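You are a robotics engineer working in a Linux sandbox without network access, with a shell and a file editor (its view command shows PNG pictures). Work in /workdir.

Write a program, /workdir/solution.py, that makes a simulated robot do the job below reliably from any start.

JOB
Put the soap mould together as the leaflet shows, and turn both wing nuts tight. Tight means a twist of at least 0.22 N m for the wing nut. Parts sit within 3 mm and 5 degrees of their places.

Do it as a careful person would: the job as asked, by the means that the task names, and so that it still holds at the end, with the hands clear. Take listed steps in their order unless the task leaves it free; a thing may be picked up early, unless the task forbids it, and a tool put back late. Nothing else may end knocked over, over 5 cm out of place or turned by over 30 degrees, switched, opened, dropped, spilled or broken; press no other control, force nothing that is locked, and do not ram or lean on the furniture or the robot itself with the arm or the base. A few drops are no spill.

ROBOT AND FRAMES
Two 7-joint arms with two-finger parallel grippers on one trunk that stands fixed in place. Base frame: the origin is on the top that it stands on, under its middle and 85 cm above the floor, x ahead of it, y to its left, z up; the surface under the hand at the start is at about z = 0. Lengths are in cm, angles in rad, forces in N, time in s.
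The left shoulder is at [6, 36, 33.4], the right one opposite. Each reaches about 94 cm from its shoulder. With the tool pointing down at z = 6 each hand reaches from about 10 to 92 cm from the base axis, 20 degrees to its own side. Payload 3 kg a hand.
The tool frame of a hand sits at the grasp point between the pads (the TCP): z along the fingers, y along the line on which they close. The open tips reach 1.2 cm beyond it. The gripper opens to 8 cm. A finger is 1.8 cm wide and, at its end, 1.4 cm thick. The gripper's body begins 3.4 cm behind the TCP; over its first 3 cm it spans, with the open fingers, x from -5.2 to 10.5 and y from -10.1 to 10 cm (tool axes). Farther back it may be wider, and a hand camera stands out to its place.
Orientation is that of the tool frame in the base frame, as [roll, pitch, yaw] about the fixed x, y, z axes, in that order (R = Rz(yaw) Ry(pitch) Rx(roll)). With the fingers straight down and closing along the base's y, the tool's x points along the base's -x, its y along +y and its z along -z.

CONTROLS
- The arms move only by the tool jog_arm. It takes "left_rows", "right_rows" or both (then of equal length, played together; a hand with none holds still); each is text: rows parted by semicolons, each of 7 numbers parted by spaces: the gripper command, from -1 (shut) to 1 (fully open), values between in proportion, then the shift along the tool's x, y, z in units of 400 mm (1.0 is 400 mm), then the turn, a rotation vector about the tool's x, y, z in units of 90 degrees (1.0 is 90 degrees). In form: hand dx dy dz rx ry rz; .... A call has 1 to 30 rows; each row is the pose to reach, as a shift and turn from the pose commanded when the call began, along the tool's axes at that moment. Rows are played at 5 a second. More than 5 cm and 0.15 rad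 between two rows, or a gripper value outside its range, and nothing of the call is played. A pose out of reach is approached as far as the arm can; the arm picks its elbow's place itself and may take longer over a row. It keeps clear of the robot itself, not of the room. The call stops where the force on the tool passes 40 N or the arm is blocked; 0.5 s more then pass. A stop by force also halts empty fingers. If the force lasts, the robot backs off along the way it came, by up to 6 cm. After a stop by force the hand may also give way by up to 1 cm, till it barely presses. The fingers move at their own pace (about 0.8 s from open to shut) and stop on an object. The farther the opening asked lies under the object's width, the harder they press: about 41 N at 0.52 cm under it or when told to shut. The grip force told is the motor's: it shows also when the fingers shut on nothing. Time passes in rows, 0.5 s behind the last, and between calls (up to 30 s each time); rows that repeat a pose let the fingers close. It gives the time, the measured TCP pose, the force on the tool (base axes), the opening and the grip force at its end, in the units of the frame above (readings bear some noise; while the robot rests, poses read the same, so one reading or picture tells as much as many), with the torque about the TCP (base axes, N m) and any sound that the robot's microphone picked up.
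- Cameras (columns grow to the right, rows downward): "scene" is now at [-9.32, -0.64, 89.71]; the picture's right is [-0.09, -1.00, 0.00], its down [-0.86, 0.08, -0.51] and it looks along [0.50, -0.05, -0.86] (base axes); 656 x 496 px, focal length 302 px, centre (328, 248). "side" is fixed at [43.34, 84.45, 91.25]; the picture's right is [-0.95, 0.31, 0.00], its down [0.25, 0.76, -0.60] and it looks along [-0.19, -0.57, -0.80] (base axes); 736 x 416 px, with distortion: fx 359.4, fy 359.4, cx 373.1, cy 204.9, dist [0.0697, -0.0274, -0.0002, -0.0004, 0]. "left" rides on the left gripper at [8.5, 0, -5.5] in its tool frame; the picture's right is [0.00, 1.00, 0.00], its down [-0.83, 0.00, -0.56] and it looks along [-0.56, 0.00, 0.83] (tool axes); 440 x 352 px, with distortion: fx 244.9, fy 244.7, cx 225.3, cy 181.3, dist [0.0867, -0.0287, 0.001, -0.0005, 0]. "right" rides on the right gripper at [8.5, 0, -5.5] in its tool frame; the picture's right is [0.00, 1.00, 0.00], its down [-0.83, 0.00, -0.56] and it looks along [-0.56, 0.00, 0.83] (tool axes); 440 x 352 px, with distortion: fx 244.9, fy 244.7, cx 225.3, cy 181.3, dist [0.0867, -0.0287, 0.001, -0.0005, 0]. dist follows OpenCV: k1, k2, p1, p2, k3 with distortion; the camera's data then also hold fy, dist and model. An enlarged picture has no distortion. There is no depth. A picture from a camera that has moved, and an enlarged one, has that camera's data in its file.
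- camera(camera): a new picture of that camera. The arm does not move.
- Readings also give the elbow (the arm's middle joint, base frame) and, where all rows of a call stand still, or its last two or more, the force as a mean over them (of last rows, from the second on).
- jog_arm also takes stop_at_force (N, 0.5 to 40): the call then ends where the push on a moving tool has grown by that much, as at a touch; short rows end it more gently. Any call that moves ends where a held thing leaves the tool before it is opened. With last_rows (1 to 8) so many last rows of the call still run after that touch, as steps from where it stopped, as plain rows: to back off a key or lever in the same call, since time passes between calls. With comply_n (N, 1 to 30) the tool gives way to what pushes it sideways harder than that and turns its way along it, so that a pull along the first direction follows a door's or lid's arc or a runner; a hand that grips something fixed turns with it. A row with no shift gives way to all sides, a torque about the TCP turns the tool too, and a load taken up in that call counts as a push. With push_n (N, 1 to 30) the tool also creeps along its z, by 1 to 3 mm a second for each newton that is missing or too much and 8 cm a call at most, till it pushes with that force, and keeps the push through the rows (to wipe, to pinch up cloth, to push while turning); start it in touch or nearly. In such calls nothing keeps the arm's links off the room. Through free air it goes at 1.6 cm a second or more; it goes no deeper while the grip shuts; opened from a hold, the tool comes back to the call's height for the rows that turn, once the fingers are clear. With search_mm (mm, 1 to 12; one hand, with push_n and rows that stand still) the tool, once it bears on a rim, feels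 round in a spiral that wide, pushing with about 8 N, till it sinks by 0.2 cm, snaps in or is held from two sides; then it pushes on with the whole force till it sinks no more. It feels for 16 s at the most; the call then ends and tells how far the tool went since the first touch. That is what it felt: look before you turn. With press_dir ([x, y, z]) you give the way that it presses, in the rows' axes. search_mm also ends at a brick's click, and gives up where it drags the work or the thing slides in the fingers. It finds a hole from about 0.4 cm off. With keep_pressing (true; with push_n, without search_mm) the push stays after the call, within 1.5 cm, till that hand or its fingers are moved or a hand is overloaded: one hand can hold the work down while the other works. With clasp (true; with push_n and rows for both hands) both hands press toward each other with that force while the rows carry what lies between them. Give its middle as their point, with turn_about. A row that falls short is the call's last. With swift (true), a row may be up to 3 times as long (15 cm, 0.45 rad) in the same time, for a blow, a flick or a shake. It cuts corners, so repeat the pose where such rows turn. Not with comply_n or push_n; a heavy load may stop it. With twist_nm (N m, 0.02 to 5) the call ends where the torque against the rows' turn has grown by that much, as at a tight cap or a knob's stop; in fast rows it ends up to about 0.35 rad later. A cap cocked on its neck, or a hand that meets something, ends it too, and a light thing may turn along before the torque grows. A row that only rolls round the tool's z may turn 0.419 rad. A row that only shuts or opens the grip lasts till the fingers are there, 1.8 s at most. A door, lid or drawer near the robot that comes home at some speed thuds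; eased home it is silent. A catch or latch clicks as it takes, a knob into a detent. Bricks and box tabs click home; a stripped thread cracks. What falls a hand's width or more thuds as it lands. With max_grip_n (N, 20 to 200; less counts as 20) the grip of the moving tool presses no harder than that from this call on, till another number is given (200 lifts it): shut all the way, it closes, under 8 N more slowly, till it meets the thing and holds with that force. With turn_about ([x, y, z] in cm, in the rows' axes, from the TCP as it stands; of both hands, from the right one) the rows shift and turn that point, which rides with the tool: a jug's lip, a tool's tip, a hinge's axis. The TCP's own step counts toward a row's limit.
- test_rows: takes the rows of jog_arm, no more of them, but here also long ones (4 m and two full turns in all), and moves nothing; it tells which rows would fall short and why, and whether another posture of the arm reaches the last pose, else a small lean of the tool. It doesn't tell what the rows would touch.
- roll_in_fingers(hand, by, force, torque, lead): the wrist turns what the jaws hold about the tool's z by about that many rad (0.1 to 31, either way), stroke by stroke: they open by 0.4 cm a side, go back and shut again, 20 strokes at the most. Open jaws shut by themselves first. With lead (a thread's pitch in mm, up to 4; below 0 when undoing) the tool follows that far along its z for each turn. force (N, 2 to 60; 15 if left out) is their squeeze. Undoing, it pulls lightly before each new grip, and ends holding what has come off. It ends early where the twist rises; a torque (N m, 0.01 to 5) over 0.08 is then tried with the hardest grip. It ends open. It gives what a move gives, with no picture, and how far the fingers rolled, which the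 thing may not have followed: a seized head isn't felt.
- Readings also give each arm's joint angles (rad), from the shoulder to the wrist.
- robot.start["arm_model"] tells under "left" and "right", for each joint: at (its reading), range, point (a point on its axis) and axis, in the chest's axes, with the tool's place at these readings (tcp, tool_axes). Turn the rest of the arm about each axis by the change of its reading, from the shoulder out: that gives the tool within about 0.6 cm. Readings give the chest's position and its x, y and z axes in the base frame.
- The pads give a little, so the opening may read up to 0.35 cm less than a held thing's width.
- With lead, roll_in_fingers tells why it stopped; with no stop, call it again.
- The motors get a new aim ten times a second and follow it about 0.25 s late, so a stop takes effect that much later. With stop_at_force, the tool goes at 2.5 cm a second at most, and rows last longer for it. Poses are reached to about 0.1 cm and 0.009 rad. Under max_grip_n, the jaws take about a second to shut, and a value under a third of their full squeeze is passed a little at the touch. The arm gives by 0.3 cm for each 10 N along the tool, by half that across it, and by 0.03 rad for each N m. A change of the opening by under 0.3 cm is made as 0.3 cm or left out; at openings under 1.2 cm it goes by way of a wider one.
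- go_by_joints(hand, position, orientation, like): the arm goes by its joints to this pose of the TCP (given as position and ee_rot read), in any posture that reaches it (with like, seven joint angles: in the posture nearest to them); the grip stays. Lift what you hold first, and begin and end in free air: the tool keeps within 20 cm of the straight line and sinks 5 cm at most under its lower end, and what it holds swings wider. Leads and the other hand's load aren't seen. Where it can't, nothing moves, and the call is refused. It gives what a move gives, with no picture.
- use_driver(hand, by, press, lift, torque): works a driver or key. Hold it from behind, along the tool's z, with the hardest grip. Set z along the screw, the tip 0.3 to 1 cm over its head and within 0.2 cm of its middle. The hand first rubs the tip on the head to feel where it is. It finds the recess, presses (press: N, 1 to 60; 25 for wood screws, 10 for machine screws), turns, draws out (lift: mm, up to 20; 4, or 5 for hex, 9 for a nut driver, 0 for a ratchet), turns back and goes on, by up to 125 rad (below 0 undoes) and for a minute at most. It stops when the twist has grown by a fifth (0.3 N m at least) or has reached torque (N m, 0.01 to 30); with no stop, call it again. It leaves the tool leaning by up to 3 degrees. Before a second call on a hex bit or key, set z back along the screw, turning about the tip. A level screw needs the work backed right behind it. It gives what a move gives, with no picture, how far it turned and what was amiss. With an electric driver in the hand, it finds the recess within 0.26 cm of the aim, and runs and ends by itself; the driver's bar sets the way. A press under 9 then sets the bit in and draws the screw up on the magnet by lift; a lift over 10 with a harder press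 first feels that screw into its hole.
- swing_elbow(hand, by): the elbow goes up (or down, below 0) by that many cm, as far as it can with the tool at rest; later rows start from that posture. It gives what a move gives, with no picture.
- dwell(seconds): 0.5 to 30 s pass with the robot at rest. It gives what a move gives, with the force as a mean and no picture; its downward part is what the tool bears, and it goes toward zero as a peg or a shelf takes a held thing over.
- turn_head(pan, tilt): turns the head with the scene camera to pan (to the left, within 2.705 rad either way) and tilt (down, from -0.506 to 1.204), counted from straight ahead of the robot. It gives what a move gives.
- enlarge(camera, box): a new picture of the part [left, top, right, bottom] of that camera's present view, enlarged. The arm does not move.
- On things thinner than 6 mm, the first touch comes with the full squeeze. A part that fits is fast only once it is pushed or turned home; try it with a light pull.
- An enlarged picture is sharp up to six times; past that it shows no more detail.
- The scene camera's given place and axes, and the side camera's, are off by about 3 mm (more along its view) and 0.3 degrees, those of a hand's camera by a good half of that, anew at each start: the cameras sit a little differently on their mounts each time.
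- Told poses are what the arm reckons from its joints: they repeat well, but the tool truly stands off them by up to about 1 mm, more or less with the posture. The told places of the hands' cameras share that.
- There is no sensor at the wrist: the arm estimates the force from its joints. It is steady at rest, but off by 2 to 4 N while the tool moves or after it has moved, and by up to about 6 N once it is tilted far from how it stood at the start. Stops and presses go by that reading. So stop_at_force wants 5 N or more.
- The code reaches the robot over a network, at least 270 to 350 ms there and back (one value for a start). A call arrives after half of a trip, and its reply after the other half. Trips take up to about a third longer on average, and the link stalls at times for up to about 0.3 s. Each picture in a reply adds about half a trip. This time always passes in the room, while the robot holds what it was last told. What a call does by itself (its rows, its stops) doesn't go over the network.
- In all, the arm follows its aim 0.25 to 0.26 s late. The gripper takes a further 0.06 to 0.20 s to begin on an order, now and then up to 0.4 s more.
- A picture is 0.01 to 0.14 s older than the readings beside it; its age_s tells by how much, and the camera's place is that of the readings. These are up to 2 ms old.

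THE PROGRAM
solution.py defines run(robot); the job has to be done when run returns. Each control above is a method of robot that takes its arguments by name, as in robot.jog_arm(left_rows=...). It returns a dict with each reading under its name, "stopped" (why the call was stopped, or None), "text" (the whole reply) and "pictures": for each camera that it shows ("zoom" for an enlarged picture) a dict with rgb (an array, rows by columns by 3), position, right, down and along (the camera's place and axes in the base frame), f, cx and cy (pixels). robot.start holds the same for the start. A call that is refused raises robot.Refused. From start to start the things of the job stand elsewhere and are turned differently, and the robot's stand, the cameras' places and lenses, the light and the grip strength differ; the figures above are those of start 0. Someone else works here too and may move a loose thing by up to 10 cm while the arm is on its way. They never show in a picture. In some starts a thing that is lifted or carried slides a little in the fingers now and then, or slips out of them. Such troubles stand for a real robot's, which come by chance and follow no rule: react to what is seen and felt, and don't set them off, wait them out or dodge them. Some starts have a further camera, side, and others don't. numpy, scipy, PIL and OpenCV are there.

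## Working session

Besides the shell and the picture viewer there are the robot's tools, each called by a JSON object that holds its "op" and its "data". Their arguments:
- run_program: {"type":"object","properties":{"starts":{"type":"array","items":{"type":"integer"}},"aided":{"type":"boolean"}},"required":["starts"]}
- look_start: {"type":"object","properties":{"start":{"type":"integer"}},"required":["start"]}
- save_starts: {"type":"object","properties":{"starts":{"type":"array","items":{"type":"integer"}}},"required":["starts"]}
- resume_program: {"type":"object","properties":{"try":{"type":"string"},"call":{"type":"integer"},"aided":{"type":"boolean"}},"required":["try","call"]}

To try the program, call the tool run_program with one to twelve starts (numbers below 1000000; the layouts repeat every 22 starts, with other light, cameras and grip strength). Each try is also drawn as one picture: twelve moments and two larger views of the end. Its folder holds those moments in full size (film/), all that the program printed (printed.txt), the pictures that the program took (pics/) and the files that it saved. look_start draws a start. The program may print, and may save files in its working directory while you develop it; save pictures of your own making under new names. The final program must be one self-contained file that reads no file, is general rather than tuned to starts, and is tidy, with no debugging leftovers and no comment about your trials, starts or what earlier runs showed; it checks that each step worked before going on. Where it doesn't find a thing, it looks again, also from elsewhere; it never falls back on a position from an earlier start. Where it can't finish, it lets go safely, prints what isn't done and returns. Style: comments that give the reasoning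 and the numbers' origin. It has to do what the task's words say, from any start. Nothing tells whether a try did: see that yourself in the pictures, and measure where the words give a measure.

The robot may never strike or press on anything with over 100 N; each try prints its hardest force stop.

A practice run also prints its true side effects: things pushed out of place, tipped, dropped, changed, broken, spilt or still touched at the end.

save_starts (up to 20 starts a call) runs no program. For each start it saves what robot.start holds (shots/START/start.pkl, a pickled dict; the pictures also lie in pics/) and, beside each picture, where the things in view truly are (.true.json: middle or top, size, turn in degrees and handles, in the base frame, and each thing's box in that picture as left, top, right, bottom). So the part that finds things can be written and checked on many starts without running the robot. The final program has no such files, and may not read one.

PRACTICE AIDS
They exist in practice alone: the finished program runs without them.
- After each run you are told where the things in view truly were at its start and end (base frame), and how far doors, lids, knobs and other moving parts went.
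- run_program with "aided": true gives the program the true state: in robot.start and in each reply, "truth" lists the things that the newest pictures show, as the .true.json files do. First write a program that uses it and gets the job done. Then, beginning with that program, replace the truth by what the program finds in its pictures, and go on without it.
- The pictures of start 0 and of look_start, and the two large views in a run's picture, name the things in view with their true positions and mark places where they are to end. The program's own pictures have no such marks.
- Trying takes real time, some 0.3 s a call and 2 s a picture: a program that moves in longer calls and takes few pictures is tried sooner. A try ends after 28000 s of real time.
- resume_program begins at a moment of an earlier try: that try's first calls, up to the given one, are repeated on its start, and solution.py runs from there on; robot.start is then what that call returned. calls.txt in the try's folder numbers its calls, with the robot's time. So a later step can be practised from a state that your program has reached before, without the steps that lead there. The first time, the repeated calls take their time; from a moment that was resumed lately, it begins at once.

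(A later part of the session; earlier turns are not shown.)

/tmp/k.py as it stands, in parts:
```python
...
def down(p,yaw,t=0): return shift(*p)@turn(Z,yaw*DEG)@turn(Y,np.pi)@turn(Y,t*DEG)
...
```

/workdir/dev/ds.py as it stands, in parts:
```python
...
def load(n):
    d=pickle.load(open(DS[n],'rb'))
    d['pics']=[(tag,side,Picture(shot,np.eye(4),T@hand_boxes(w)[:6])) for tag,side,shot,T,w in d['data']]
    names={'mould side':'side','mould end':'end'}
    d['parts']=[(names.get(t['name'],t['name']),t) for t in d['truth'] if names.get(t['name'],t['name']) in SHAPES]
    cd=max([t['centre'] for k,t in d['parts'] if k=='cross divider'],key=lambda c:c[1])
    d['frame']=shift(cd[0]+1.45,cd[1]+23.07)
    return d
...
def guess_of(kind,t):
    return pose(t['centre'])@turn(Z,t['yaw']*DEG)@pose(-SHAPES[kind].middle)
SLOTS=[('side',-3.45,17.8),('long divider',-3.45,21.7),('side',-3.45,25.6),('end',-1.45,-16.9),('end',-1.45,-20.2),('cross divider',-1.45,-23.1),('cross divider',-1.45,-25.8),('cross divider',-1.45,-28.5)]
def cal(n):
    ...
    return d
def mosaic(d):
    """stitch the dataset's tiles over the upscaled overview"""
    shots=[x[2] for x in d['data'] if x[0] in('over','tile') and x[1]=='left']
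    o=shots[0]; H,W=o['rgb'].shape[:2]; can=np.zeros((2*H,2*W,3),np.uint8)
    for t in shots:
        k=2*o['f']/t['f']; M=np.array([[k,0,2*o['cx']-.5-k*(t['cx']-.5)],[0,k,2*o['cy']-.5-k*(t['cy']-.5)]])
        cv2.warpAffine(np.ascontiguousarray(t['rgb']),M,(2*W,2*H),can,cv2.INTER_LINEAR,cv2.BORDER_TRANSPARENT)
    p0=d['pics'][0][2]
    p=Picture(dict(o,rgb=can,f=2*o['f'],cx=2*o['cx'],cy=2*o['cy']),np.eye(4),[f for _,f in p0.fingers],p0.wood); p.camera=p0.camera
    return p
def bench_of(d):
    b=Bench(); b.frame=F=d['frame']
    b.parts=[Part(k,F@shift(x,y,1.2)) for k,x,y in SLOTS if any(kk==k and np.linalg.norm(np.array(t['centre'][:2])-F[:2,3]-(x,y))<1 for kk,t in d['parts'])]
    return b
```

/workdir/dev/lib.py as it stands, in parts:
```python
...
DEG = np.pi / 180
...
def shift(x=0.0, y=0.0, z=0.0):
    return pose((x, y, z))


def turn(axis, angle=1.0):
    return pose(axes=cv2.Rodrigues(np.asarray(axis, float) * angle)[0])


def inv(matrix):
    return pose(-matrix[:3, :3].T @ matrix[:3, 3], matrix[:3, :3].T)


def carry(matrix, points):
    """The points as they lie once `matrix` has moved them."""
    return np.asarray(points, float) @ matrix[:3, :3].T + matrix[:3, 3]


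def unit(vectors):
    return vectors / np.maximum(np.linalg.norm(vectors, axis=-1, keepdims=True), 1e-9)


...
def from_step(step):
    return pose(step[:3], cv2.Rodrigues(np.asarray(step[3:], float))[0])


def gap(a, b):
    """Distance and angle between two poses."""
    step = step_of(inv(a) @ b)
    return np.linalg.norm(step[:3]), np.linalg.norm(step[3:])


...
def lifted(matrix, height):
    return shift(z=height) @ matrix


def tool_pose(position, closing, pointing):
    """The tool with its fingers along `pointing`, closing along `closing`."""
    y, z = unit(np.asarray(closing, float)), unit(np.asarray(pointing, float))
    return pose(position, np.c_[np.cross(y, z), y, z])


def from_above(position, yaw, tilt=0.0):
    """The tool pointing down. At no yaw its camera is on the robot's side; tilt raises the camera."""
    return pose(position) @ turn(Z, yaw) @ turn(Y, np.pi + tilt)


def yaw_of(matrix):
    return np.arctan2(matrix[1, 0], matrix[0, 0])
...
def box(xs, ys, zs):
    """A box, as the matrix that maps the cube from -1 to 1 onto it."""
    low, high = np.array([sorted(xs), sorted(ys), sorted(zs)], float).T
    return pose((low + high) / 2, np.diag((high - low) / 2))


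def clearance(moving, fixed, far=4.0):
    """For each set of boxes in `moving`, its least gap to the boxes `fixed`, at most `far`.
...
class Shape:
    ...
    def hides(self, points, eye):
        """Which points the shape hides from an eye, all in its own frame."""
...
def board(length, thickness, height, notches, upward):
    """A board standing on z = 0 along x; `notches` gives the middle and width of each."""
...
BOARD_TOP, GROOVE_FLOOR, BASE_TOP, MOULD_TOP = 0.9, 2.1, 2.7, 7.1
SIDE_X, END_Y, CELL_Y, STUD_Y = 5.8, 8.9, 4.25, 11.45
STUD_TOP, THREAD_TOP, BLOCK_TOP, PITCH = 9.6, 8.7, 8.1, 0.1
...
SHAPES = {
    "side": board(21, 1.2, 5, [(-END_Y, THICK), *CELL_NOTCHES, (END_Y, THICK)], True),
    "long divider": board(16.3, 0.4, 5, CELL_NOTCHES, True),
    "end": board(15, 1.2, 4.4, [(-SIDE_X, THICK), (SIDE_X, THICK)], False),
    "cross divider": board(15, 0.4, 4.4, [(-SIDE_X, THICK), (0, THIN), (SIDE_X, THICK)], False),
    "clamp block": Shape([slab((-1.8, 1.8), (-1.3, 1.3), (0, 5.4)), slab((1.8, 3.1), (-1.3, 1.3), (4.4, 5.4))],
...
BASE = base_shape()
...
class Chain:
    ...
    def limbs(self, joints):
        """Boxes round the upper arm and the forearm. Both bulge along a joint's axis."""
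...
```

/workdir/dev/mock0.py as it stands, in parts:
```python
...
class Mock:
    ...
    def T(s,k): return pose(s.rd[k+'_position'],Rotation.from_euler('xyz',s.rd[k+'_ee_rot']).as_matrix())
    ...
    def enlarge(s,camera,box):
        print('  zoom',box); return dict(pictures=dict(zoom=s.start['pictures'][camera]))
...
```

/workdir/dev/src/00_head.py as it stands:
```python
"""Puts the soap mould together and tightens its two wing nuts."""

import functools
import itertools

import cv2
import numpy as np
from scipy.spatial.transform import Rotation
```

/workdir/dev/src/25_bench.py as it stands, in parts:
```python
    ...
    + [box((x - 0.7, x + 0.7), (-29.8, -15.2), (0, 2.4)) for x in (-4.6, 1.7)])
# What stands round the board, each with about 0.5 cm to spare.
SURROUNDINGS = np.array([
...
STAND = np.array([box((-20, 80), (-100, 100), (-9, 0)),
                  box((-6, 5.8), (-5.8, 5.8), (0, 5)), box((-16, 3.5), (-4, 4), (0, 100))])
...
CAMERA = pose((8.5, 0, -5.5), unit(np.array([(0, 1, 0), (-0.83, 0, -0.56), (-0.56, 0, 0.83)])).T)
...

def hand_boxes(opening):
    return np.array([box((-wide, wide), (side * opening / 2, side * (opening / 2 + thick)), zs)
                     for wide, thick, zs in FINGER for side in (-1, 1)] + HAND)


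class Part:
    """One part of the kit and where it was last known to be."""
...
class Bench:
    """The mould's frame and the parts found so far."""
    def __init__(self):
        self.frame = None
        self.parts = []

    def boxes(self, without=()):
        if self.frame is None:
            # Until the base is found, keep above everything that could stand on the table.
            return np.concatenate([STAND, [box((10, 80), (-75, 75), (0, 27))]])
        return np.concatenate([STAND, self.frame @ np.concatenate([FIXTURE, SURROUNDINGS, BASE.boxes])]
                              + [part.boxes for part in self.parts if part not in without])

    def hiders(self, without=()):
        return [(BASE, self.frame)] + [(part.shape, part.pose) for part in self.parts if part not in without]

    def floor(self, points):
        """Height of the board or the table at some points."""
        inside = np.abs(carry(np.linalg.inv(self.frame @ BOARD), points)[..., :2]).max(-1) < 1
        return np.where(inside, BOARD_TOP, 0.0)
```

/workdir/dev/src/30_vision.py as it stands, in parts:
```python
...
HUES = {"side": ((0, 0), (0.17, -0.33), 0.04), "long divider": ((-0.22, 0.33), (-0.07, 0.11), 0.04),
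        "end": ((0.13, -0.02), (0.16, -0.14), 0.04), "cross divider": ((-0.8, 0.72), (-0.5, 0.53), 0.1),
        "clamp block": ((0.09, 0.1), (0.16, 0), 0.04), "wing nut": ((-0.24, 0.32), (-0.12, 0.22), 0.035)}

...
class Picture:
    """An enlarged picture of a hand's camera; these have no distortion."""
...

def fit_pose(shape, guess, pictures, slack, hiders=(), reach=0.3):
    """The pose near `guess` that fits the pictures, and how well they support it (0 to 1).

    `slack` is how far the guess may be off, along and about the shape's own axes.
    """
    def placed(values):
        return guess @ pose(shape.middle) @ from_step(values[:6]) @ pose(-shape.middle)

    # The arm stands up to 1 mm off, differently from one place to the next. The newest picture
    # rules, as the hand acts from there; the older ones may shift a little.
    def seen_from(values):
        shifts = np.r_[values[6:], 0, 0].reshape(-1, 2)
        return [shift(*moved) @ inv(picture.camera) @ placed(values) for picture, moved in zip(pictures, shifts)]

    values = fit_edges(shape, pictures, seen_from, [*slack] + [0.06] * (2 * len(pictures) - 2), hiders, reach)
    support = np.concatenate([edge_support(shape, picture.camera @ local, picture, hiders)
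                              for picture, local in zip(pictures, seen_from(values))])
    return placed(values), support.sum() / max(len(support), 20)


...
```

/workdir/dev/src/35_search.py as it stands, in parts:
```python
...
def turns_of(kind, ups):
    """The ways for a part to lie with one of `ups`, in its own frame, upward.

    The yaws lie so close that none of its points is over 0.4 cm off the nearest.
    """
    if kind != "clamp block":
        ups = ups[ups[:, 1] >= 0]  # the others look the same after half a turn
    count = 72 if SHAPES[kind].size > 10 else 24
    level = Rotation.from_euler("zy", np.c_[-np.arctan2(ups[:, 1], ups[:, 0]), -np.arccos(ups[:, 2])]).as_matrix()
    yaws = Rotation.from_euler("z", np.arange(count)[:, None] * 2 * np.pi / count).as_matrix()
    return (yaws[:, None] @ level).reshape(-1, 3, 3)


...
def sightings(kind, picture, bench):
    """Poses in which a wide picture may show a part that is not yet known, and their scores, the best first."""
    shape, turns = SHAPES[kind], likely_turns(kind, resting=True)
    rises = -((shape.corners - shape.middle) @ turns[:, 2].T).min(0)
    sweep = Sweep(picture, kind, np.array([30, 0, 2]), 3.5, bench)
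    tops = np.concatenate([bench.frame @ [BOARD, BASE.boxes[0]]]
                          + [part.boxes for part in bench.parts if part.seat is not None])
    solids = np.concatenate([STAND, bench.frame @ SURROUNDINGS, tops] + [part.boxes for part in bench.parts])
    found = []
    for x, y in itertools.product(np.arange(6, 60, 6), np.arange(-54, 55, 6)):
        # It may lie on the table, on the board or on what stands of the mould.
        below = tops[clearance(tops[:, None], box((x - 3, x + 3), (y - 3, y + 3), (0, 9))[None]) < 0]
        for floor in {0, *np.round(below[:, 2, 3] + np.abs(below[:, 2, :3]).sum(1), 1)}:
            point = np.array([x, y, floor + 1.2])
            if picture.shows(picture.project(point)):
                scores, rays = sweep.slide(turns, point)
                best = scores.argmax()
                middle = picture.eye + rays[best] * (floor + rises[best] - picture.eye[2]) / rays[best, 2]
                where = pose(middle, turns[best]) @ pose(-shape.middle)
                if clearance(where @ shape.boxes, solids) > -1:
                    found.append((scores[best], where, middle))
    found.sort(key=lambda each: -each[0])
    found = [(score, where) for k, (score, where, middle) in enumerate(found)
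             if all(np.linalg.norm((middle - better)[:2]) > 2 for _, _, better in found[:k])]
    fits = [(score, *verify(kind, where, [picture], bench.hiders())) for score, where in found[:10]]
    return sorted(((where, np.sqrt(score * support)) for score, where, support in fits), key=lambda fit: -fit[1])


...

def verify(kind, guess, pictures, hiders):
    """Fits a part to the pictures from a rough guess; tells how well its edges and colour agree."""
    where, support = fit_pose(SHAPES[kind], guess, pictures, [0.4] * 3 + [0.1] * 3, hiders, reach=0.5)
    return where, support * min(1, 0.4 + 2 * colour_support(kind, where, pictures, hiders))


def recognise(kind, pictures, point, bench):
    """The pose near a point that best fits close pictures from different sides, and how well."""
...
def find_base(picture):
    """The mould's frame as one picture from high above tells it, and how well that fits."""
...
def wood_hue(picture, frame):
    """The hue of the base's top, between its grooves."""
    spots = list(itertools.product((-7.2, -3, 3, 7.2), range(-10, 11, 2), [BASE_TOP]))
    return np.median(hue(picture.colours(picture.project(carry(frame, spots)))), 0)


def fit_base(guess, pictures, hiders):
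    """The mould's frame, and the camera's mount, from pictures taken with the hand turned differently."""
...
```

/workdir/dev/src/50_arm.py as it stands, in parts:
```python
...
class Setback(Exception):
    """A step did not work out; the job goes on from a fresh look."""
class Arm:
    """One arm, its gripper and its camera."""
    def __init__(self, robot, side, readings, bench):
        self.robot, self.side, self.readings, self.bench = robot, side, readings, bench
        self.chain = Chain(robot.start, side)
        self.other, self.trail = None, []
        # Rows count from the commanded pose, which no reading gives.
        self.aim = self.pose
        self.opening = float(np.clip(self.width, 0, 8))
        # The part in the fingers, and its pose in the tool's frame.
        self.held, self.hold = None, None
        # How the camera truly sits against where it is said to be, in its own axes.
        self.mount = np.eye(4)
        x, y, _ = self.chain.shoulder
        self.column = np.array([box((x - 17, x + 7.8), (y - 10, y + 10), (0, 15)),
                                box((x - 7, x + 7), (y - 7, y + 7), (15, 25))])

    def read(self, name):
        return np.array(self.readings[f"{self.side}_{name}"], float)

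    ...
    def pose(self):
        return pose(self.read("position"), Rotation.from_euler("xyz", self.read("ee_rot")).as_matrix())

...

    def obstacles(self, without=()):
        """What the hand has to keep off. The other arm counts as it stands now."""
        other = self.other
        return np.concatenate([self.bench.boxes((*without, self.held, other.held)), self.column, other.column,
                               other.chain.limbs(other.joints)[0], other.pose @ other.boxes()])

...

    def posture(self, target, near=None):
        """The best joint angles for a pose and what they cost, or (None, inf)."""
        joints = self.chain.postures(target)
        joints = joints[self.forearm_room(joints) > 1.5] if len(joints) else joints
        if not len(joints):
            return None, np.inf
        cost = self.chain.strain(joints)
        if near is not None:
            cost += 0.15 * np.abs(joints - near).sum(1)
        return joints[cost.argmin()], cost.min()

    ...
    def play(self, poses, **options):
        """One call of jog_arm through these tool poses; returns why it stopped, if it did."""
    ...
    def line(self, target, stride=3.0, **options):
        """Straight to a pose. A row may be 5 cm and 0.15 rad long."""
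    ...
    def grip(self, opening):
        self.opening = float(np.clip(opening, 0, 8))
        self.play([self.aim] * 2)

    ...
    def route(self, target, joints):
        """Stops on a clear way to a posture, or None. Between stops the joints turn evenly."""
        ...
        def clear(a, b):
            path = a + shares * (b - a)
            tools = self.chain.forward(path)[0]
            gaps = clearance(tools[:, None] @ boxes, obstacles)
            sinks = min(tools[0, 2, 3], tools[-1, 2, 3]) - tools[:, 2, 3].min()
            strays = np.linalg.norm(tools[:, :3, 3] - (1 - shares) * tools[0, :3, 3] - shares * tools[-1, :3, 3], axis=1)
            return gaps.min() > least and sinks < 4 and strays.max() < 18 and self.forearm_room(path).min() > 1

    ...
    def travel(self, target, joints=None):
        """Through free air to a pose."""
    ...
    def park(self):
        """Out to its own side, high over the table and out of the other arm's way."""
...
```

```bash
cd /workdir
grep -n "search_mm\|push_n" -r runs/0*/calls.txt | cut -c1-260 | head -8; ls runs | tail -30 | tr '\n' ' '; cat dev/src/35_search.py | sed -n 1,30p >/dev/null; grep -rh "stopped\|felt\|sank" runs/0{0,1}*/printed.txt | cut -c1-300 | sort | uniq | head -12
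```

```text
003_start0 004_start0 005_start0 006_start18 007_start18 008_start0 009_start18 010_start18 011_start18 012_start18 013_start18 014_start18 015_start18 016_start18 017_start0 017_start7 018_start0 018_start7 019_start1 019_start12 019_start13 019_start15 019_start16 019_start18 019_start2 019_start3 019_start5 019_start6 019_start7 019_start9     stopped = self.play(poses[first:first + 30], **options)
['stopped', 'text', 't', 'left_position', 'left_ee_rot', 'left_wrist_force', 'left_mean force', 'left_torque', 'left_gripper_width', 'left_gripper_force', 'left_joint angles', 'left_elbow', 'right_position', 'right_ee_rot', 'right_wrist_force', 'right_mean force', 'right_torque', 'right_gripper_widt
['t: 33.3', 'right_position: [36.69, -8.32, 7.39]', 'right_ee_rot: [3.138, 0.0, -1.571]', 'right_wrist_force: [-1.1, 1.5, 2.1]', 'right_torque: [0.0, 0.1, 0.29]', 'right_gripper_width: 2.6', 'right_gripper_force: 42.9', 'right_joint angles: [0.307, 0.213, 0.37, 2.665, -0.262, 0.291, -0.649]', 'right
['t: 57.8', 'right_position: [36.76, -8.28, 11.33]', 'right_ee_rot: [-3.138, 0.002, 3.142]', 'right_wrist_force: [-0.9, -0.2, 0.5]', 'right_torque: [-0.02, -0.15, 0.27]', 'right_gripper_width: 4.06', 'right_gripper_force: 42.6', 'right_joint angles: [-0.052, 0.094, 0.754, 2.679, -0.176, 0.398, 0.864
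['t: 63.4', 'right_position: [37.07, -10.37, 9.64]', 'right_ee_rot: [-3.084, -0.012, 1.538]', 'right_wrist_force: [-9.1, -3.3, -0.2]', 'right_torque: [-0.03, -0.17, 0.24]', 'right_gripper_width: 0.47', 'right_gripper_force: 41.4', 'right_joint angles: [1.408, 0.138, -0.674, 2.683, 0.349, 0.407, 2.01
block t 27.5 [36.73 -8.26  7.43]  F [1.3 0.2 1.6] T [-0.24  0.29  0.16] w 2.6 q [ 0.84  0.19 -0.09  2.67  0.06  0.28 -0.87] stopped in row 17 (right hand): the force on the tool changed by as much as was asked; the commanded pose now lies on the row's line, as far along as the tool got []
move right [36.77 -8.33  7.  ] err [-0.08  0.01  0.39] [ 0.     0.004 -0.   ] stopped in row 17 (right hand): the force on the tool changed by as much as was asked; the commanded pose now lies on the row's line, as far along as the tool got F [-1.1, 1.5, 2.1] q [0.307, 0.213, 0.37, 2.665, -0.262, 0.
move right [36.77 -8.33 10.5 ] err [-0.01  0.05  0.83] [-0.004 -0.002  0.   ] stopped in row 8 (right hand): the force on the tool changed by as much as was asked; the commanded pose now lies on the row's line, as far along as the tool got F [-0.9, -0.2, 0.5] q [-0.052, 0.094, 0.754, 2.679, -0.176, 
nut t 60.5 [36.76 -8.28 11.54]  F [-1.  -1.2  0.5] T [ 0.19 -0.16  0.02] w 4.06 q [ 0.97  0.33 -0.01  2.26  0.    0.55  0.96] stopped in row 8 (left hand): the force on the tool changed by as much as was asked; the commanded pose now lies on the row's line, as far along as the tool got []
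probe 4.2 0 t 18.1 [40.94 14.64 11.3 ]  F [-0.8  2.1 -1.8] T [-0.07  0.03  0.1 ] w 8.01 q [ 1.29  0.7  -0.02  2.03 -1.83  1.41 -0.39] stopped in row 15 (right hand): the force on the tool changed by as much as was asked; the commanded pose now lies on the row's line, as far along as the tool got []
probe 6 -6 t 29.4 [42.77  8.66 11.24]  F [ 0.2  3.7 -2.5] T [-0.26 -0.06 -0.11] w 8.01 q [ 1.24  0.63 -0.04  2.19 -1.9   1.4  -0.29] stopped in row 14 (right hand): the force on the tool changed by as much as was asked; the commanded pose now lies on the row's line, as far along as the tool got []
probe 6 0 t 22.9 [42.77 14.63 14.61]  F [-0.2  4.3 -1.8] T [-0.41  0.08 -0.08] w 8.01 q [ 1.26  0.63 -0.03  2.05 -1.85  1.38 -0.43] stopped in row 6 (right hand): the force on the tool changed by as much as was asked; the commanded pose now lies on the row's line, as far along as the tool got []
```

```bash
cd /workdir && python - <<'E'
import re
def sub(f,a,b,n=1):
    s=open(f).read(); assert a in s,(f,a); open(f,'w').write(s.replace(a,b) if n==0 else s.replace(a,b,n))
V='/workdir/dev/src/30_vision.py'; S='/workdir/dev/src/35_search.py'; B='/workdir/dev/src/25_bench.py'; A='/workdir/dev/src/50_arm.py'
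sub('/workdir/dev/src/00_head.py','import functools','import collections\nimport functools')
# slack in chosen axes
sub(V,'def fit_pose(shape, guess, pictures, slack, hiders=(), reach=0.3):','def fit_pose(shape, guess, pictures, slack, hiders=(), reach=0.3, axes=np.eye(3)):')
sub(V,"along and about the shape's own axes.\n    \"\"\"\n    def placed(values):\n        return guess @ pose(shape.middle) @ from_step(values[:6]) @ pose(-shape.middle)",
      "along and about `axes`.\n    \"\"\"\n    pivot = pose(carry(guess, shape.middle), axes)\n\n    def placed(values):\n        return pivot @ from_step(values[:6]) @ inv(pivot) @ guess")
sub(S,'''def verify(kind, guess, pictures, hiders):
    """Fits a part to the pictures from a rough guess; tells how well its edges and colour agree."""
    where, support = fit_pose(SHAPES[kind], guess, pictures, [0.4] * 3 + [0.1] * 3, hiders, reach=0.5)''',
'''def verify(kind, guess, pictures, hiders, slack=(0.4, 0.4, 0.4, 0.1, 0.1, 0.1), reach=0.5, axes=np.eye(3)):
    """Fits a part to the pictures from a guess; tells how well its edges and colour agree."""
    where, support = fit_pose(SHAPES[kind], guess, pictures, slack, hiders, reach, axes)''')
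sub(B,'''        self.frame = None
        self.parts = []
''','''        self.frame = None
        self.parts = []
        self.stand = STAND
''')
sub(B,"np.concatenate([STAND, [box(","np.concatenate([self.stand, [box(")
sub(B,"np.concatenate([STAND, self.frame","np.concatenate([self.stand, self.frame")
sub(S,"solids = np.concatenate([STAND, bench","solids = np.concatenate([bench.stand, bench")
sub(B,'''# What stands round the board''','''# The slots of the racks, where the boards are kept standing.
SLOTS = [(kind, shift(x, y, 1.2)) for x, slots in (
    (-3.42, [("side", 17.73), ("long divider", 21.66), ("side", 25.58)]),
    (-1.44, [("end", -16.89), ("end", -20.19), ("cross divider", -23.11), ("cross divider", -25.81),
             ("cross divider", -28.52)])) for kind, y in slots]
# What stands round the board''')
sub(B,'def hand_boxes(opening):','def hand_boxes(opening):\n    """The six boxes of the fingers, then those of the rest of the hand."""')
sub(A,'''        self.column = np.array([box((x - 17, x + 7.8), (y - 10, y + 10), (0, 15)),
                                box((x - 7, x + 7), (y - 7, y + 7), (15, 25))])
''','''        self.column = np.array([box((x - 17, x + 7.8), (y - 10, y + 10), (0, 15)),
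                                box((x - 7, x + 7), (y - 7, y + 7), (15, 25))])
        bench.stand = np.concatenate([bench.stand, self.column])
''')
sub(A,'''        # How the camera truly sits against where it is said to be, in its own axes.
        self.mount = np.eye(4)
''','''        # How the camera truly sits against where it is said to be, and how it sees the base's wood.
        self.mount, self.wood = np.eye(4), None
''')
a=open(A).read()
i=a.index('    def obstacles('); j=a.index('    def posture(')
a=a[:i]+'''    def obstacles(self):
        """What the hand has to keep off. The other arm counts as it stands now."""
        other = self.other
        return np.concatenate([self.bench.boxes((self.held, other.held)),
                               other.chain.limbs(other.joints)[0], other.pose @ other.boxes()])

    def forearm_room(self, joints):
        fixed = self.bench.boxes((self.held, self.other.held))
        not_own = ~(fixed[:, None] == self.column).all((2, 3)).any(1)
        return clearance(self.chain.limbs(joints)[:, 1:], fixed[not_own])

    def above(self, tool, least):
        """The lowest pose, at least so far above this one, at which the hand is in free air."""
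        poses = np.array([lifted(tool, height) for height in least + np.arange(12)])
        room = clearance(poses[:, None] @ self.boxes(), self.bench.boxes((self.held,)))
        return poses[np.minimum(room, 1.5).argmax()]

'''+a[j:]
open(A,'w').write(a)
E
cat > dev/src/55_eyes.py <<'E'
# ----------------------------------------------------------------------------
# Looking
# ----------------------------------------------------------------------------

def zoom(arm, cut):
    return arm.robot.enlarge(camera=arm.side, box=np.round(cut).astype(int).tolist())["pictures"]["zoom"]


def as_picture(arm, shot):
    return Picture(shot, arm.mount, arm.pose @ hand_boxes(arm.width)[:6], arm.wood)


def snap(arm, points=None):
    """A picture of the arm's camera, enlarged so that it just takes in the points."""
    lens = arm.robot.start["pictures"][arm.side]
    size = np.array(lens["rgb"].shape[1::-1], float)
    middle, half = size / 2, size / 2
    if points is not None:
        local = carry(inv(arm.pose @ CAMERA), points)
        pixels = np.clip(lens["f"] * local[:, :2] / np.maximum(local[:, 2:], 1) + (lens["cx"], lens["cy"]), 0, size)
        half = size / 2 * max((np.ptp(pixels, axis=0) / size).max(), 1 / 6)  # sharp up to six times
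        middle = np.clip((pixels.min(0) + pixels.max(0)) / 2, half, size - half)
    return as_picture(arm, zoom(arm, np.r_[middle - half, middle + half]))


def mosaic(arm):
    """The camera's whole view at twice its detail, put together from four enlarged pictures."""
    lens = arm.robot.start["pictures"][arm.side]
    size = np.array(lens["rgb"].shape[1::-1])
    whole = {"rgb": np.zeros((*2 * size[::-1], 3), np.uint8), "f": 2 * lens["f"], "cx": 2 * lens["cx"], "cy": 2 * lens["cy"]}
    for corner in itertools.product((0, 0.48), repeat=2):
        tile = zoom(arm, np.r_[size * corner, size * np.add(corner, 0.52)])
        ratio = whole["f"] / tile["f"]
        origin = [whole[name] - 0.5 - ratio * (tile[name] - 0.5) for name in ("cx", "cy")]
        cv2.warpAffine(np.ascontiguousarray(tile["rgb"]), np.c_[ratio * np.eye(2), origin], (2 * size).tolist(),
                       whole["rgb"], cv2.INTER_LINEAR, cv2.BORDER_TRANSPARENT)
    return as_picture(arm, {**tile, **whole})


def around(point, radius):
    return point + radius * np.r_[np.eye(3), -np.eye(3)]


def go_look(arm, point, radius, unlike=(), yaw=None):
    """Brings the camera to a thing of that radius, to see it from another side than the eyes `unlike`."""
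    arm.other.park()
    distance = 16 + radius  # the fingers, 10 cm ahead of the camera, stay well clear of it
    leeway = min(0.4, 0.7 - radius / distance)
    options = []
    for heading, tilt, aside in itertools.product(
            np.arange(12) * 30 * DEG if yaw is None else [yaw], (0, 17 * DEG, 34 * DEG), (0, -leeway, leeway)):
        tool = from_above((0, 0, 0), heading, tilt)
        # The point lies a little above the picture's middle, clear of the fingers.
        tool[:3, 3] = point - carry(tool @ CAMERA, distance * unit(np.array([aside, -0.1, 1])))
        eye = carry(tool, CAMERA[:3, 3])
        parted = min([np.arccos(np.clip(unit(eye - point) @ unit(seen - point), -1, 1)) for seen in unlike] + [9])
        options.append((3 * max(0, 40 * DEG - parted) + 0.2 * abs(aside) + tilt ** 2 + 0.1 * gap(tool, arm.aim)[1], tool, eye))
    tools = np.array([tool for _, tool, _ in options])
    room = clearance(tools[:, None] @ arm.boxes(), arm.obstacles())
    ranked = []
    for (cost, tool, eye), free in zip(options, room):
        if free > 2:
            hidden = sum(shape.hides(carry(inv(where), around(point, 0.8)), carry(inv(where), eye)).mean()
                         for shape, where in arm.bench.hiders()[1:]
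                         if np.linalg.norm(carry(where, shape.middle) - point) > 1.5)
            ranked.append((cost + 2 * hidden + 0.3 * (4 - free), tool))
    ranked.sort(key=lambda option: option[0])
    best = (np.inf, None, None)
    for cost, tool in ranked:
        if cost + 0.3 > best[0]:
            break
        joints, strain = arm.posture(tool, arm.joints)
        if cost + strain < best[0] and arm.route(tool, joints):
            best = (cost + strain, tool, joints)
    if best[1] is None:
        raise Setback(f"the {arm.side} camera cannot get there")
    arm.travel(*best[1:])


def close_ups(arms, point, radius):
    """Two pictures of a place from different sides, by the first arm that gets there."""
    for arm in arms:
        pictures = []
        try:
            for _ in range(2):
                go_look(arm, point, radius, [picture.eye for picture in pictures])
                pictures.append(snap(arm, around(point, radius + 1.5)))
            return pictures
        except Setback:
            continue
    raise Setback("no camera gets there")


def overlook(arm, eye, yaw=0.0):
    """Brings the camera to a place, looking straight down."""
    arm.other.park()
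    tool = from_above((0, 0, 0), yaw, np.arcsin(-CAMERA[0, 2]))
    tool[:3, 3] = eye - carry(tool, CAMERA[:3, 3])
    arm.travel(tool)


def calibrate(arm, earlier=()):
    """Measures the base, and how the camera sits on the hand, by looking from three sides."""
    bench, pictures = arm.bench, list(earlier)
    for yaw in (0, -90 * DEG, 90 * DEG, 45 * DEG, -45 * DEG):
        if len(pictures) < 3 + len(earlier):
            try:
                go_look(arm, carry(bench.frame, BASE_TOP * Z), 14, yaw=yaw)
            except Setback:
                continue
            pictures.append(snap(arm, carry(bench.frame, BASE.corners * (1.15, 1.1, 0.3))))
    if len(pictures) < 2:
        raise Setback(f"the {arm.side} camera does not get a view of the base")
    bench.frame, arm.mount = fit_base(bench.frame, pictures, bench.hiders()[1:])
    for picture in pictures:
        picture.camera = picture.told @ arm.mount
    arm.wood = np.median([wood_hue(picture, bench.frame) for picture in pictures], 0)


E
cat > dev/src/60_plans.py <<'E'
# ----------------------------------------------------------------------------
# Choosing how to take a part
# ----------------------------------------------------------------------------

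# tool: the tool's pose in the part's frame; fits: whether the part may be put into the mould so.
Grasp = collections.namedtuple("Grasp", "tool width cost fits")
Plan = collections.namedtuple("Plan", "arm part grasp target cost")


def opening_for(width):
    """4 mm to spare on each side. Under 1.2 cm the jaws would go by way of a wider opening."""
    return max(width + 0.8, 1.25)


@functools.cache
def grasps(kind):
    """The ways to hold a kind of part."""
    shape, found = SHAPES[kind], []
    (length, thickness, height), all_round = shape.high - shape.low, range(-180, 180, 10)

    def add(point, closing, straight, width, tilts, cost=0.0, fits=False, pads=((0, 0),)):
        """Fingers along `straight`, or tilted about the line of closing. `point` lies at one of
        `pads`, which are places on the pad: along the tool's x and z."""
        for tilt, side, (aside, ahead) in itertools.product(tilts, (1, -1), pads):
            tool = tool_pose(point, side * closing, carry(turn(closing, tilt * DEG), straight)) @ shift(-aside, 0, -ahead)
            found.append(Grasp(tool, width, cost + fits * abs(tilt) / 30 + abs(aside) + ahead ** 2, fits))

    if kind == "wing nut":
        # Only the wings' tips give a hold that leaves the hole free.
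        add((0, 0, 1.95), X, -Z, 4.1, [0], fits=True)
        add((0, 0, 1.8), X, -Z, 4.1, all_round, pads=list(itertools.product((0, -0.35, 0.35), (0.2, 0.5, 0.7))))
    elif kind == "clamp block":
        add((0, 0, 4.7), Y, -Z, 2.6, (0, -15, 15, -30, 30), fits=True)
        for level in (1.1, 2.7, 4.3):
            add((0, 0, level), Y, -Z, 2.6, all_round, pads=((0, 0), (0, 0.6)))
            add((0, 0, level), X, -Z, 3.6, all_round, pads=((0, 0), (0, 0.6)))
        add((0.65, 0, 4.9), X, -Z, 4.9, all_round, 0.3, pads=((0, 0), (0, 0.4)))
    else:
        # The pads lie between the notches: on a whole tooth, and in the mould within a cell.
        places = (2.1, 6.4) if kind in ("side", "long divider") else (2.7, 3.9)
        for place, way in itertools.product(places, (1, -1)):
            cost = 0.15 * place
            for depth in (0.35, 0.05):
                add((way * place, 0, height - depth), Y, -Z, thickness, range(-45, 46, 15), cost + 0.35 - depth, fits=True)
            add((way * place, 0, 0.35), Y, Z, thickness, range(-45, 46, 15), cost)
            for face in (1, -1):
                # A flat board is taken by its edges, with the tips just short of what it lies on.
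                add((way * place, face * (thickness / 2 - 1.3), height / 2), Z, face * Y, height, [0], cost)
    hands = np.array([grasp.tool @ hand_boxes(opening_for(grasp.width)) for grasp in found])
    return [grasp for grasp, room in zip(found, clearance(hands, shape.boxes)) if room > 0.1]


def crowding(obstacles, tools, widths):
    """What it costs to come down to these tool poses with open fingers; inf where the hand would touch."""
    opened = {width: hand_boxes(opening_for(width)) for width in set(widths)}
    hands = np.array(tools)[:, None] @ np.array([opened[width] for width in widths])
    fingers, body = np.full((2, len(hands)), 2.0)
    for height in (0, 1.5, 3, 5):
        free = (fingers > 0.04) & (body > 0.3)
        for room, boxes in ((fingers, hands[free, :6]), (body, hands[free, 6:])):
            room[free] = np.minimum(room[free], clearance(lifted(boxes, height), obstacles, 2))
    cost = 3 * np.maximum(0, 0.5 - fingers) + np.maximum(0, 1.5 - body)
    return np.where((fingers > 0.04) & (body > 0.3), cost, np.inf)


def ways_to_take(bench, part, choice):
    """Those of the grasps for which there is room where the part lies, with their costs."""
    choice = [grasp for grasp in choice if (part.pose @ grasp.tool)[2, 2] < -0.3]
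    if not choice:
        return []
    costs = crowding(bench.boxes((part,)), [part.pose @ grasp.tool for grasp in choice], [grasp.width for grasp in choice])
    return [(cost + grasp.cost, grasp) for cost, grasp in zip(costs, choice) if cost < np.inf]


def plan_move(arms, part, choice, targets):
    """The easiest way for one arm to take a part to one of `targets`, pairs of cost and pose; or None."""
    obstacles = arms[0].bench.boxes((part,))
    pairs = sorted(((cost + extra, grasp, target) for cost, grasp in ways_to_take(arms[0].bench, part, choice)
                    for extra, target in targets if target[2, :3] @ grasp.tool[:3, 2] < -0.3), key=lambda pair: pair[0])
    best, reaches, tried = Plan(None, part, None, None, np.inf), {}, 0
    for first in range(0, len(pairs), 300):
        batch = pairs[first:first + 300]
        if batch[0][0] > best.cost or tried > 150:
            break
        costs = crowding(obstacles, [target @ grasp.tool for _, grasp, target in batch], [pair[1].width for pair in batch])
        costs += [pair[0] for pair in batch]
        for k, arm in itertools.product(costs.argsort()[:40], arms):
            _, grasp, target = batch[k]
            cost = costs[k] + 0.5 * (arm is not arms[0])  # changing arms takes two long moves
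            if cost + 0.3 < best.cost:
                if (arm, id(grasp)) not in reaches:
                    reaches[arm, id(grasp)] = arm.posture(part.pose @ grasp.tool)
                joints, strain = reaches[arm, id(grasp)]
                if cost + strain < best.cost:
                    tried += 1
                    cost += strain + arm.posture(target @ grasp.tool, joints)[1]
                    best = min(best, Plan(arm, part, grasp, target, cost), key=lambda plan: plan.cost)
    return best if best.arm else None


def seat_poses(bench, kind, seat):
    """The poses of a part that count as being in its seat."""
    count = {"clamp block": 1, "wing nut": 12}.get(kind, 2)
    return [(0, bench.frame @ seat @ turn(Z, 2 * np.pi * k / count)) for k in range(count)]


def set_down_poses(bench, part):
    """Costs and poses for a block or a nut on a level, free spot between the robot and the base."""
    spots = carry(bench.frame, list(itertools.product((-26, -23, -20, -13), range(-27, 16, 3), [0])))
    spots[:, 2] = bench.floor(spots)
    pads = np.array([box((x - 2.5, x + 2.5), (y - 2.5, y + 2.5), (1.5, 5)) for x, y, _ in spots])
    room = clearance(pads[:, None], np.concatenate([bench.stand[1:]] + [
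        other.boxes for other in bench.parts if other is not part]), 8)
    costs = 0.04 * np.linalg.norm(spots - part.middle, axis=1) + 0.25 * (8 - room)
    # A nut let go 20 degrees off upright rocks onto its foot: it topples only from 40 on.
    # Lying is a step on the way, for a part that is upside down or hemmed in.
    leans = [(abs(lean) / 15, turn(X, lean * DEG)) for lean in ((0, -10, 10, -20, 20) if part.kind == "wing nut" else [0])]
    leans += [(8, turn(X, side * 90 * DEG)) for side in (1, -1)]
    leans += [(8, turn(Y, -90 * DEG))] * (part.kind == "clamp block")
    poses = []
    for k, yaw, (extra, lean) in itertools.product(costs.argsort()[:6], np.arange(12) * 30 * DEG, leans):
        turned = turn(Z, yaw) @ lean @ pose(-part.shape.middle)
        poses.append((costs[k] + extra, pose(spots[k] - carry(turned, part.shape.corners)[:, 2].min() * Z) @ turned))
    return poses


E
cat > dev/src/70_hands.py <<'E'
# ----------------------------------------------------------------------------
# Taking and placing
# ----------------------------------------------------------------------------

class Lost(Setback):
    """A part is not where it was thought to be."""

    def __init__(self, part, how):
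        super().__init__(f"the {part.kind} {how}")
        self.part = part


def lower(arm, goal, force=8):
    """Straight to a tool pose and 3 mm on, as the arm gives that much, unless something stops
    the tool. Returns how far short of the pose it is then."""
    way = unit(goal[:3, 3] - arm.pose[:3, 3])
    arm.line(pose(0.3 * way) @ goal @ inv(arm.pose) @ arm.aim, stride=0.4, stop_at_force=force)
    return (goal[:3, 3] - arm.pose[:3, 3]) @ way


def check_grip(arm):
    """The jaws stay apart by the part's width, less the give of the pads, while they hold it."""
    part = arm.held
    if not max(arm.grasp.width - 0.45, 0.15) < arm.width < arm.grasp.width + 0.3:
        arm.held = None
        raise Lost(part, "is not in the fingers")


def look_at_hold(arm, picture):
    """Measures how the part lies in the fingers. The pads keep it in their plane."""
    part = arm.held
    for reach in (0.25, 0.7):
        where, support = verify(part.kind, arm.pose @ arm.hold, [picture], [], (0.3, 0.05, 0.3, 0.003, 0.08, 0.01),
                                reach, arm.pose[:3, :3])
        if support > 0.4:
            arm.hold, part.pose = inv(arm.pose) @ where, where
            return
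    raise Setback(f"the {part.kind} does not lie in the fingers as it should")


def take(plan):
    """Takes the part and lifts it clear."""
    arm, part, grasp = plan.arm, plan.part, plan.grasp
    arm.other.park()
    arm.grip(opening_for(grasp.width))
    arm.travel(arm.above(part.pose @ grasp.tool, 5))
    # It may have been moved since it was seen, but it still rests at the same height.
    picture = snap(arm, np.r_[carry(part.pose, part.shape.corners), around(part.middle, 3.5)])
    where, support = verify(part.kind, part.pose, [picture], arm.bench.hiders((part,)),
                            (0.2, 0.2, 0.02, 0.01, 0.01, 0.05), 0.35)
    if support < 0.4:
        raise Lost(part, "is no longer where it was")
    part.pose = where
    goal = where @ grasp.tool
    arm.line(lifted(goal, 2.5))
    stopped = arm.line(goal @ inv(arm.pose) @ arm.aim, stride=0.5, stop_at_force=8)
    if stopped and gap(goal, arm.pose)[0] > 0.3:
        raise Lost(part, "was not found by the fingers")
    if stopped:
        arm.line(lifted(arm.aim, 0.1))  # off the floor, so that the fingers can slide
    arm.grip(0)
    arm.held, arm.grasp, arm.hold = part, grasp, inv(grasp.tool)
    check_grip(arm)
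    arm.line(arm.above(arm.aim, 2), stride=1.5)
    check_grip(arm)


def let_go(arm):
    """Opens the fingers and rises clear of the part."""
    part, arm.held = arm.held, None
    part.pose = arm.pose @ arm.hold
    arm.grip(opening_for(arm.grasp.width))
    arm.line(arm.above(arm.aim, 5), stride=2)


def bring(arm, target, height):
    """Carries the held part to some height over a pose, and measures its hold there."""
    arm.travel(arm.above(target @ inv(arm.hold), height))
    check_grip(arm)
    look_at_hold(arm, snap(arm))


def set_down(plan):
    """Puts the held part on the table or the board."""
    arm, part = plan.arm, plan.part
    bring(arm, plan.target, 3)
    goal = plan.target @ inv(arm.hold)
    arm.line(lifted(goal, 1))
    lower(arm, goal, 5)
    check_grip(arm)
    let_go(arm)
    if part.pose[2, 2] > 0.8:
        part.pose = pose(plan.target[:3, 3]) @ turn(Z, yaw_of(plan.target))


# How far over its seat each kind first meets the mould.
ENTRY = {"side": BASE_TOP - GROOVE_FLOOR, "long divider": BASE_TOP - GROOVE_FLOOR, "end": MOULD_TOP - BASE_TOP,
         "cross divider": MOULD_TOP - BASE_TOP, "clamp block": STUD_TOP - BASE_TOP, "wing nut": STUD_TOP - THREAD_TOP}


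def put_in(plan):
    """Puts the held part into its seat, steering by pictures that show both it and the base."""
    arm, part, bench = plan.arm, plan.part, plan.arm.bench
    seat, entry = inv(bench.frame) @ plan.target, ENTRY[part.kind]
    bring(arm, plan.target, entry + 2)
    arm.line(lifted(plan.target, entry + 1.5) @ inv(arm.hold))
    for height in (0.8, 0.3):
        picture = snap(arm)
        look_at_hold(arm, picture)
        frame, _ = fit_pose(BASE, bench.frame, [picture], (0.1, 0.1, 0.05, 0.002, 0.002, 0.005), bench.hiders()[1:], 0.25)
        goal = frame @ seat @ inv(arm.hold)
        # Going on from the commanded pose takes out what the arm is off by.
        arm.line(lifted(goal, entry + height) @ inv(arm.pose) @ arm.aim)
    short = lower(arm, goal)
    if short > entry - 0.25:
        arm.play([arm.aim] * 2, push_n=10, search_mm=3, press_dir=(-arm.aim[2, :3]).tolist())
        short = arm.pose[2, 3] - goal[2, 3]
    check_grip(arm)
    if short > 0.2:
        raise Setback(f"the {part.kind} stopped {10 * short:.0f} mm over its seat")
    let_go(arm)
    part.pose, part.seat = plan.target, seat


E
cat > dev/src/80_job.py <<'E'
# ----------------------------------------------------------------------------
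# The job
# ----------------------------------------------------------------------------

QUARTER = turn(Z, 90 * DEG)
# The leaflet's steps: each part's kind and its seat in the frame of the mould. A nut goes as
# far as the start of its thread; a block's lip points at the middle.
LEAFLET = ([("side", shift(x, 0, GROOVE_FLOOR) @ QUARTER) for x in (SIDE_X, -SIDE_X)]
           + [("long divider", shift(0, 0, GROOVE_FLOOR) @ QUARTER)]
           + [("end", shift(0, y, BASE_TOP)) for y in (END_Y, -END_Y)]
           + [("cross divider", shift(0, y, BASE_TOP)) for y in (0, CELL_Y, -CELL_Y)]
           + [("clamp block", shift(0, way * STUD_Y, BASE_TOP) @ turn(Z, -way * 90 * DEG)) for way in (1, -1)]
           + [("wing nut", shift(0, y, THREAD_TOP)) for y in (STUD_Y, -STUD_Y)])
KIT = collections.Counter(kind for kind, _ in LEAFLET)
# Places for the camera that between them look behind everything on the bench.
OUTLOOKS = [(31, -3, 50), (28, -20, 42), (30, 16, 42), (42, -6, 42)]


class Job:
    def __init__(self, robot):
        readings, self.bench = dict(robot.start), Bench()
        self.left, self.right = (Arm(robot, side, readings, self.bench) for side in ("left", "right"))
        self.left.other, self.right.other = self.right, self.left

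    @property
    def arms(self):
        """Both arms, the one that is over the bench first."""
        return sorted((self.left, self.right), key=lambda arm: abs(arm.pose[1, 3]))

    def loose(self, kind):
        return [part for part in self.bench.parts if part.kind == kind and part.seat is None]

    def missing(self, kind):
        return KIT[kind] - sum(part.kind == kind for part in self.bench.parts)

    # Finding things

    def survey(self):
        """Finds the base, measures both cameras on it and finds the parts."""
        bench = self.bench
        for arm in self.arms:
            arm.line(shift(-8, 0, max(4, 38 - arm.aim[2, 3])) @ arm.aim)
        for eye in OUTLOOKS:
            overlook(self.left, eye)
            picture = mosaic(self.left)
            frame, support = find_base(picture)
            if support > 0.45:
                break
        else:
            raise Setback("the base is nowhere to be seen")
        bench.frame = frame
        bench.parts = [Part(kind, frame @ slot) for kind, slot in SLOTS]
        calibrate(self.left, [picture])
        picture.wood = self.left.wood
        for part, (_, slot) in zip(bench.parts, SLOTS):
            part.pose = bench.frame @ slot
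        bench.parts = [part for part in bench.parts if verify(
            part.kind, part.pose, [picture], bench.hiders((part,)), (0.3, 0.05, 0.02, 0.02, 0.005, 0.005), 0.3)[1] > 0.45]
        self.search(picture)
        calibrate(self.right)

    def search(self, picture):
        """Looks closely at whatever in a wide picture may be a missing part."""
        bench = self.bench
        guesses = {kind: [Part(kind, where) for where, score in sightings(kind, picture, bench) if score > 0.35]
                   for kind in KIT if self.missing(kind)}
        likely = {kind: parts[:self.missing(kind)] for kind, parts in guesses.items()}
        bench.parts += sum(likely.values(), [])  # to keep the hand off them meanwhile
        for kind, parts in guesses.items():
            for part in parts[:len(likely[kind]) + 2]:
                if part in bench.parts:
                    bench.parts.remove(part)
                if self.missing(kind):
                    self.confirm(part)

    def confirm(self, part):
        """Adds a part to the known ones if close pictures show it near its pose."""
        pictures = close_ups([arm for arm in self.arms if arm.wood is not None], part.middle, part.shape.size / 2)
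        part.pose, support = recognise(part.kind, pictures, part.middle, self.bench)
        if support > 0.48:
            self.bench.parts.append(part)

    def find(self, kind):
        """Looks from one place after another until no part of a kind is missing."""
        for eye in OUTLOOKS:
            if self.missing(kind):
                overlook(self.left, eye)
                self.search(mosaic(self.left))
        if not self.loose(kind):
            raise Setback(f"no {kind} is to be seen")

    # Putting together

    def fit_next(self, kind, seat):
        """One go at a step of the leaflet; tells whether the part is in."""
        self.find(kind)
        choice = [grasp for grasp in grasps(kind) if grasp.fits]
        plans = [plan_move(self.arms, part, choice, seat_poses(self.bench, kind, seat)) for part in self.loose(kind)]
        if any(plans):
            plan = min(filter(None, plans), key=lambda plan: plan.cost)
            take(plan)
            put_in(plan)
            return True
        if SHAPES[kind].size < 10:
            plans = [plan_move(self.arms, part, grasps(kind), set_down_poses(self.bench, part)) for part in self.loose(kind)]
            if any(plans):
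                plan = min(filter(None, plans), key=lambda plan: plan.cost)
                take(plan)
                set_down(plan)
                return False
        raise Setback(f"there is no way to take the {kind}")

    def recover(self, setback):
        print(f"Setback: {setback}")
        for arm in self.arms:
            if arm.held:
                raise setback
            if arm.pose[2, 3] < 20:
                arm.grip(max(arm.opening, opening_for(arm.width)))
                arm.line(arm.above(arm.aim, 5))
        if isinstance(setback, Lost):
            self.bench.parts.remove(setback.part)

    def assemble(self):
        for kind, seat in LEAFLET:
            for _ in range(5):
                try:
                    if self.fit_next(kind, seat):
                        break
                except Setback as setback:
                    self.recover(setback)
            else:
                raise Setback(f"the {kind} is not in")


def run(robot):
    job = Job(robot)
    try:
        job.survey()
        job.assemble()
    except Setback as setback:
        print(f"Not done: {setback}")
E
sed -i 's/        self.held, self.hold = None, None/        self.held, self.grasp, self.hold = None, None, None/; s/        # The part in the fingers, and its pose in the tool.s frame./        # The part in the fingers, how it was taken, and its pose in the tool'"'"'s frame./' dev/src/50_arm.py
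python - <<'E'
f='/workdir/dev/src/50_arm.py'; s=open(f).read()
s=s.replace('''        self.opening = float(np.clip(opening, 0, 8))
        self.play([self.aim] * 2)''','''        self.opening = float(np.clip(opening, 0, 8))
        self.play([self.aim] * 2)''')
open(f,'w').write(s)
f='/workdir/dev/ds.py'; s=open(f).read()
s=s.replace("SLOTS=[(","DSLOTS=[(").replace("in SLOTS if","in DSLOTS if").replace("def mosaic(d)","def ds_mosaic(d)")
open(f,'w').write(s)
E
cat > /tmp/p1.py <<'E'
from ds import *
import mock0
L=pickle.load(open('/workdir/dev/loose.pkl','rb'))
def show(p):
    if p is None: return 'NONE'
    t=p.part.pose@p.grasp.tool; u=p.target@p.grasp.tool
    tl=lambda T: round(np.arcsin(T[2,0])/DEG)
    return f"{p.arm.side[0]} c{p.cost:.1f} s{p.grasp.tool[0,3]:.1f} w{p.grasp.width} tilt {tl(t)}->{tl(u)} up{p.target[2,2]:.2f} at {p.target[:2,3].round()}"
for n in map(int,sys.argv[1:]):
    d=cal(n); job=Job(mock0.Mock(n)); b=job.bench; b.frame=d['frame']; b.parts=bench_of(d).parts
    groups={}
    for t,s,p in d['pics']:
        if t[0]=='part': groups.setdefault((t[1],tuple(t[2])),[]).append(p)
    for (kind,m),ps in groups.items():
        w,q=recognise(kind,ps,np.array(m),b); w[2,3]+=(b.floor(carry(w,SHAPES[kind].corners))-carry(w,SHAPES[kind].corners)[:,2]).max(); b.parts.append(Part(kind,w))
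    for k,t in d['parts']:
        if k=='clamp block' and not any(np.linalg.norm(p.middle-t['centre'])<1.5 for p in b.parts): b.parts.append(Part(k,guess_of(k,t)))
    print('==',n)
    for kind,seat in LEAFLET:
      for _ in range(3):
        t0=time.time(); ch=[g for g in grasps(kind) if g.fits]
        plans=[plan_move(job.arms,p,ch,seat_poses(b,kind,seat)) for p in job.loose(kind)]
        direct=any(plans)
        if not direct and SHAPES[kind].size<10: plans=[plan_move(job.arms,p,grasps(kind),set_down_poses(b,p)) for p in job.loose(kind)]
        p=min(filter(None,plans),key=lambda p:p.cost,default=None)
        if len(sys.argv)<4 or not direct or p.cost>4: print('  ',kind,'' if direct else 'VIA',show(p),round(time.time()-t0,1))
        if p is None: break
        p.part.pose=p.target if direct or p.target[2,2]<.8 else pose(p.target[:3,3])@turn(Z,yaw_of(p.target))
        if direct: p.part.seat=seat; break
E
dev/py /tmp/p1.py 0 3
```

```text
== 0
   side VIA NONE 0.0
   side VIA NONE 0.0
   long divider VIA NONE 0.0
   end VIA NONE 0.0
   end VIA NONE 0.0
   cross divider VIA NONE 0.0
   cross divider VIA NONE 0.0
   cross divider VIA NONE 0.0
   clamp block  l c2.8 s0.0 w2.6 tilt 30->30 up1.00 at [32. 15.] 0.2
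   clamp block  r c2.7 s0.0 w2.6 tilt 0->0 up1.00 at [32. -8.] 0.2
   wing nut VIA NONE 0.2
   wing nut VIA NONE 0.1
== 3
   side VIA NONE 0.0
   side VIA NONE 0.0
   long divider VIA NONE 0.0
   end VIA NONE 0.0
   end VIA NONE 0.0
   cross divider VIA NONE 0.0
   cross divider VIA NONE 0.0
   cross divider VIA NONE 0.0
   clamp block  r c3.0 s0.0 w2.6 tilt 30->30 up1.00 at [37. 15.] 0.1
   clamp block VIA l c9.6 s0.6 w2.6 tilt 10->10 up0.00 at [21. -1.] 0.7
   clamp block VIA l c8.8 s0.6 w2.6 tilt 10->10 up0.00 at [21. -1.] 0.3
   clamp block VIA l c8.8 s0.6 w2.6 tilt 10->10 up0.00 at [21. -1.] 0.3
   wing nut VIA NONE 0.1
   wing nut VIA NONE 0.1
```

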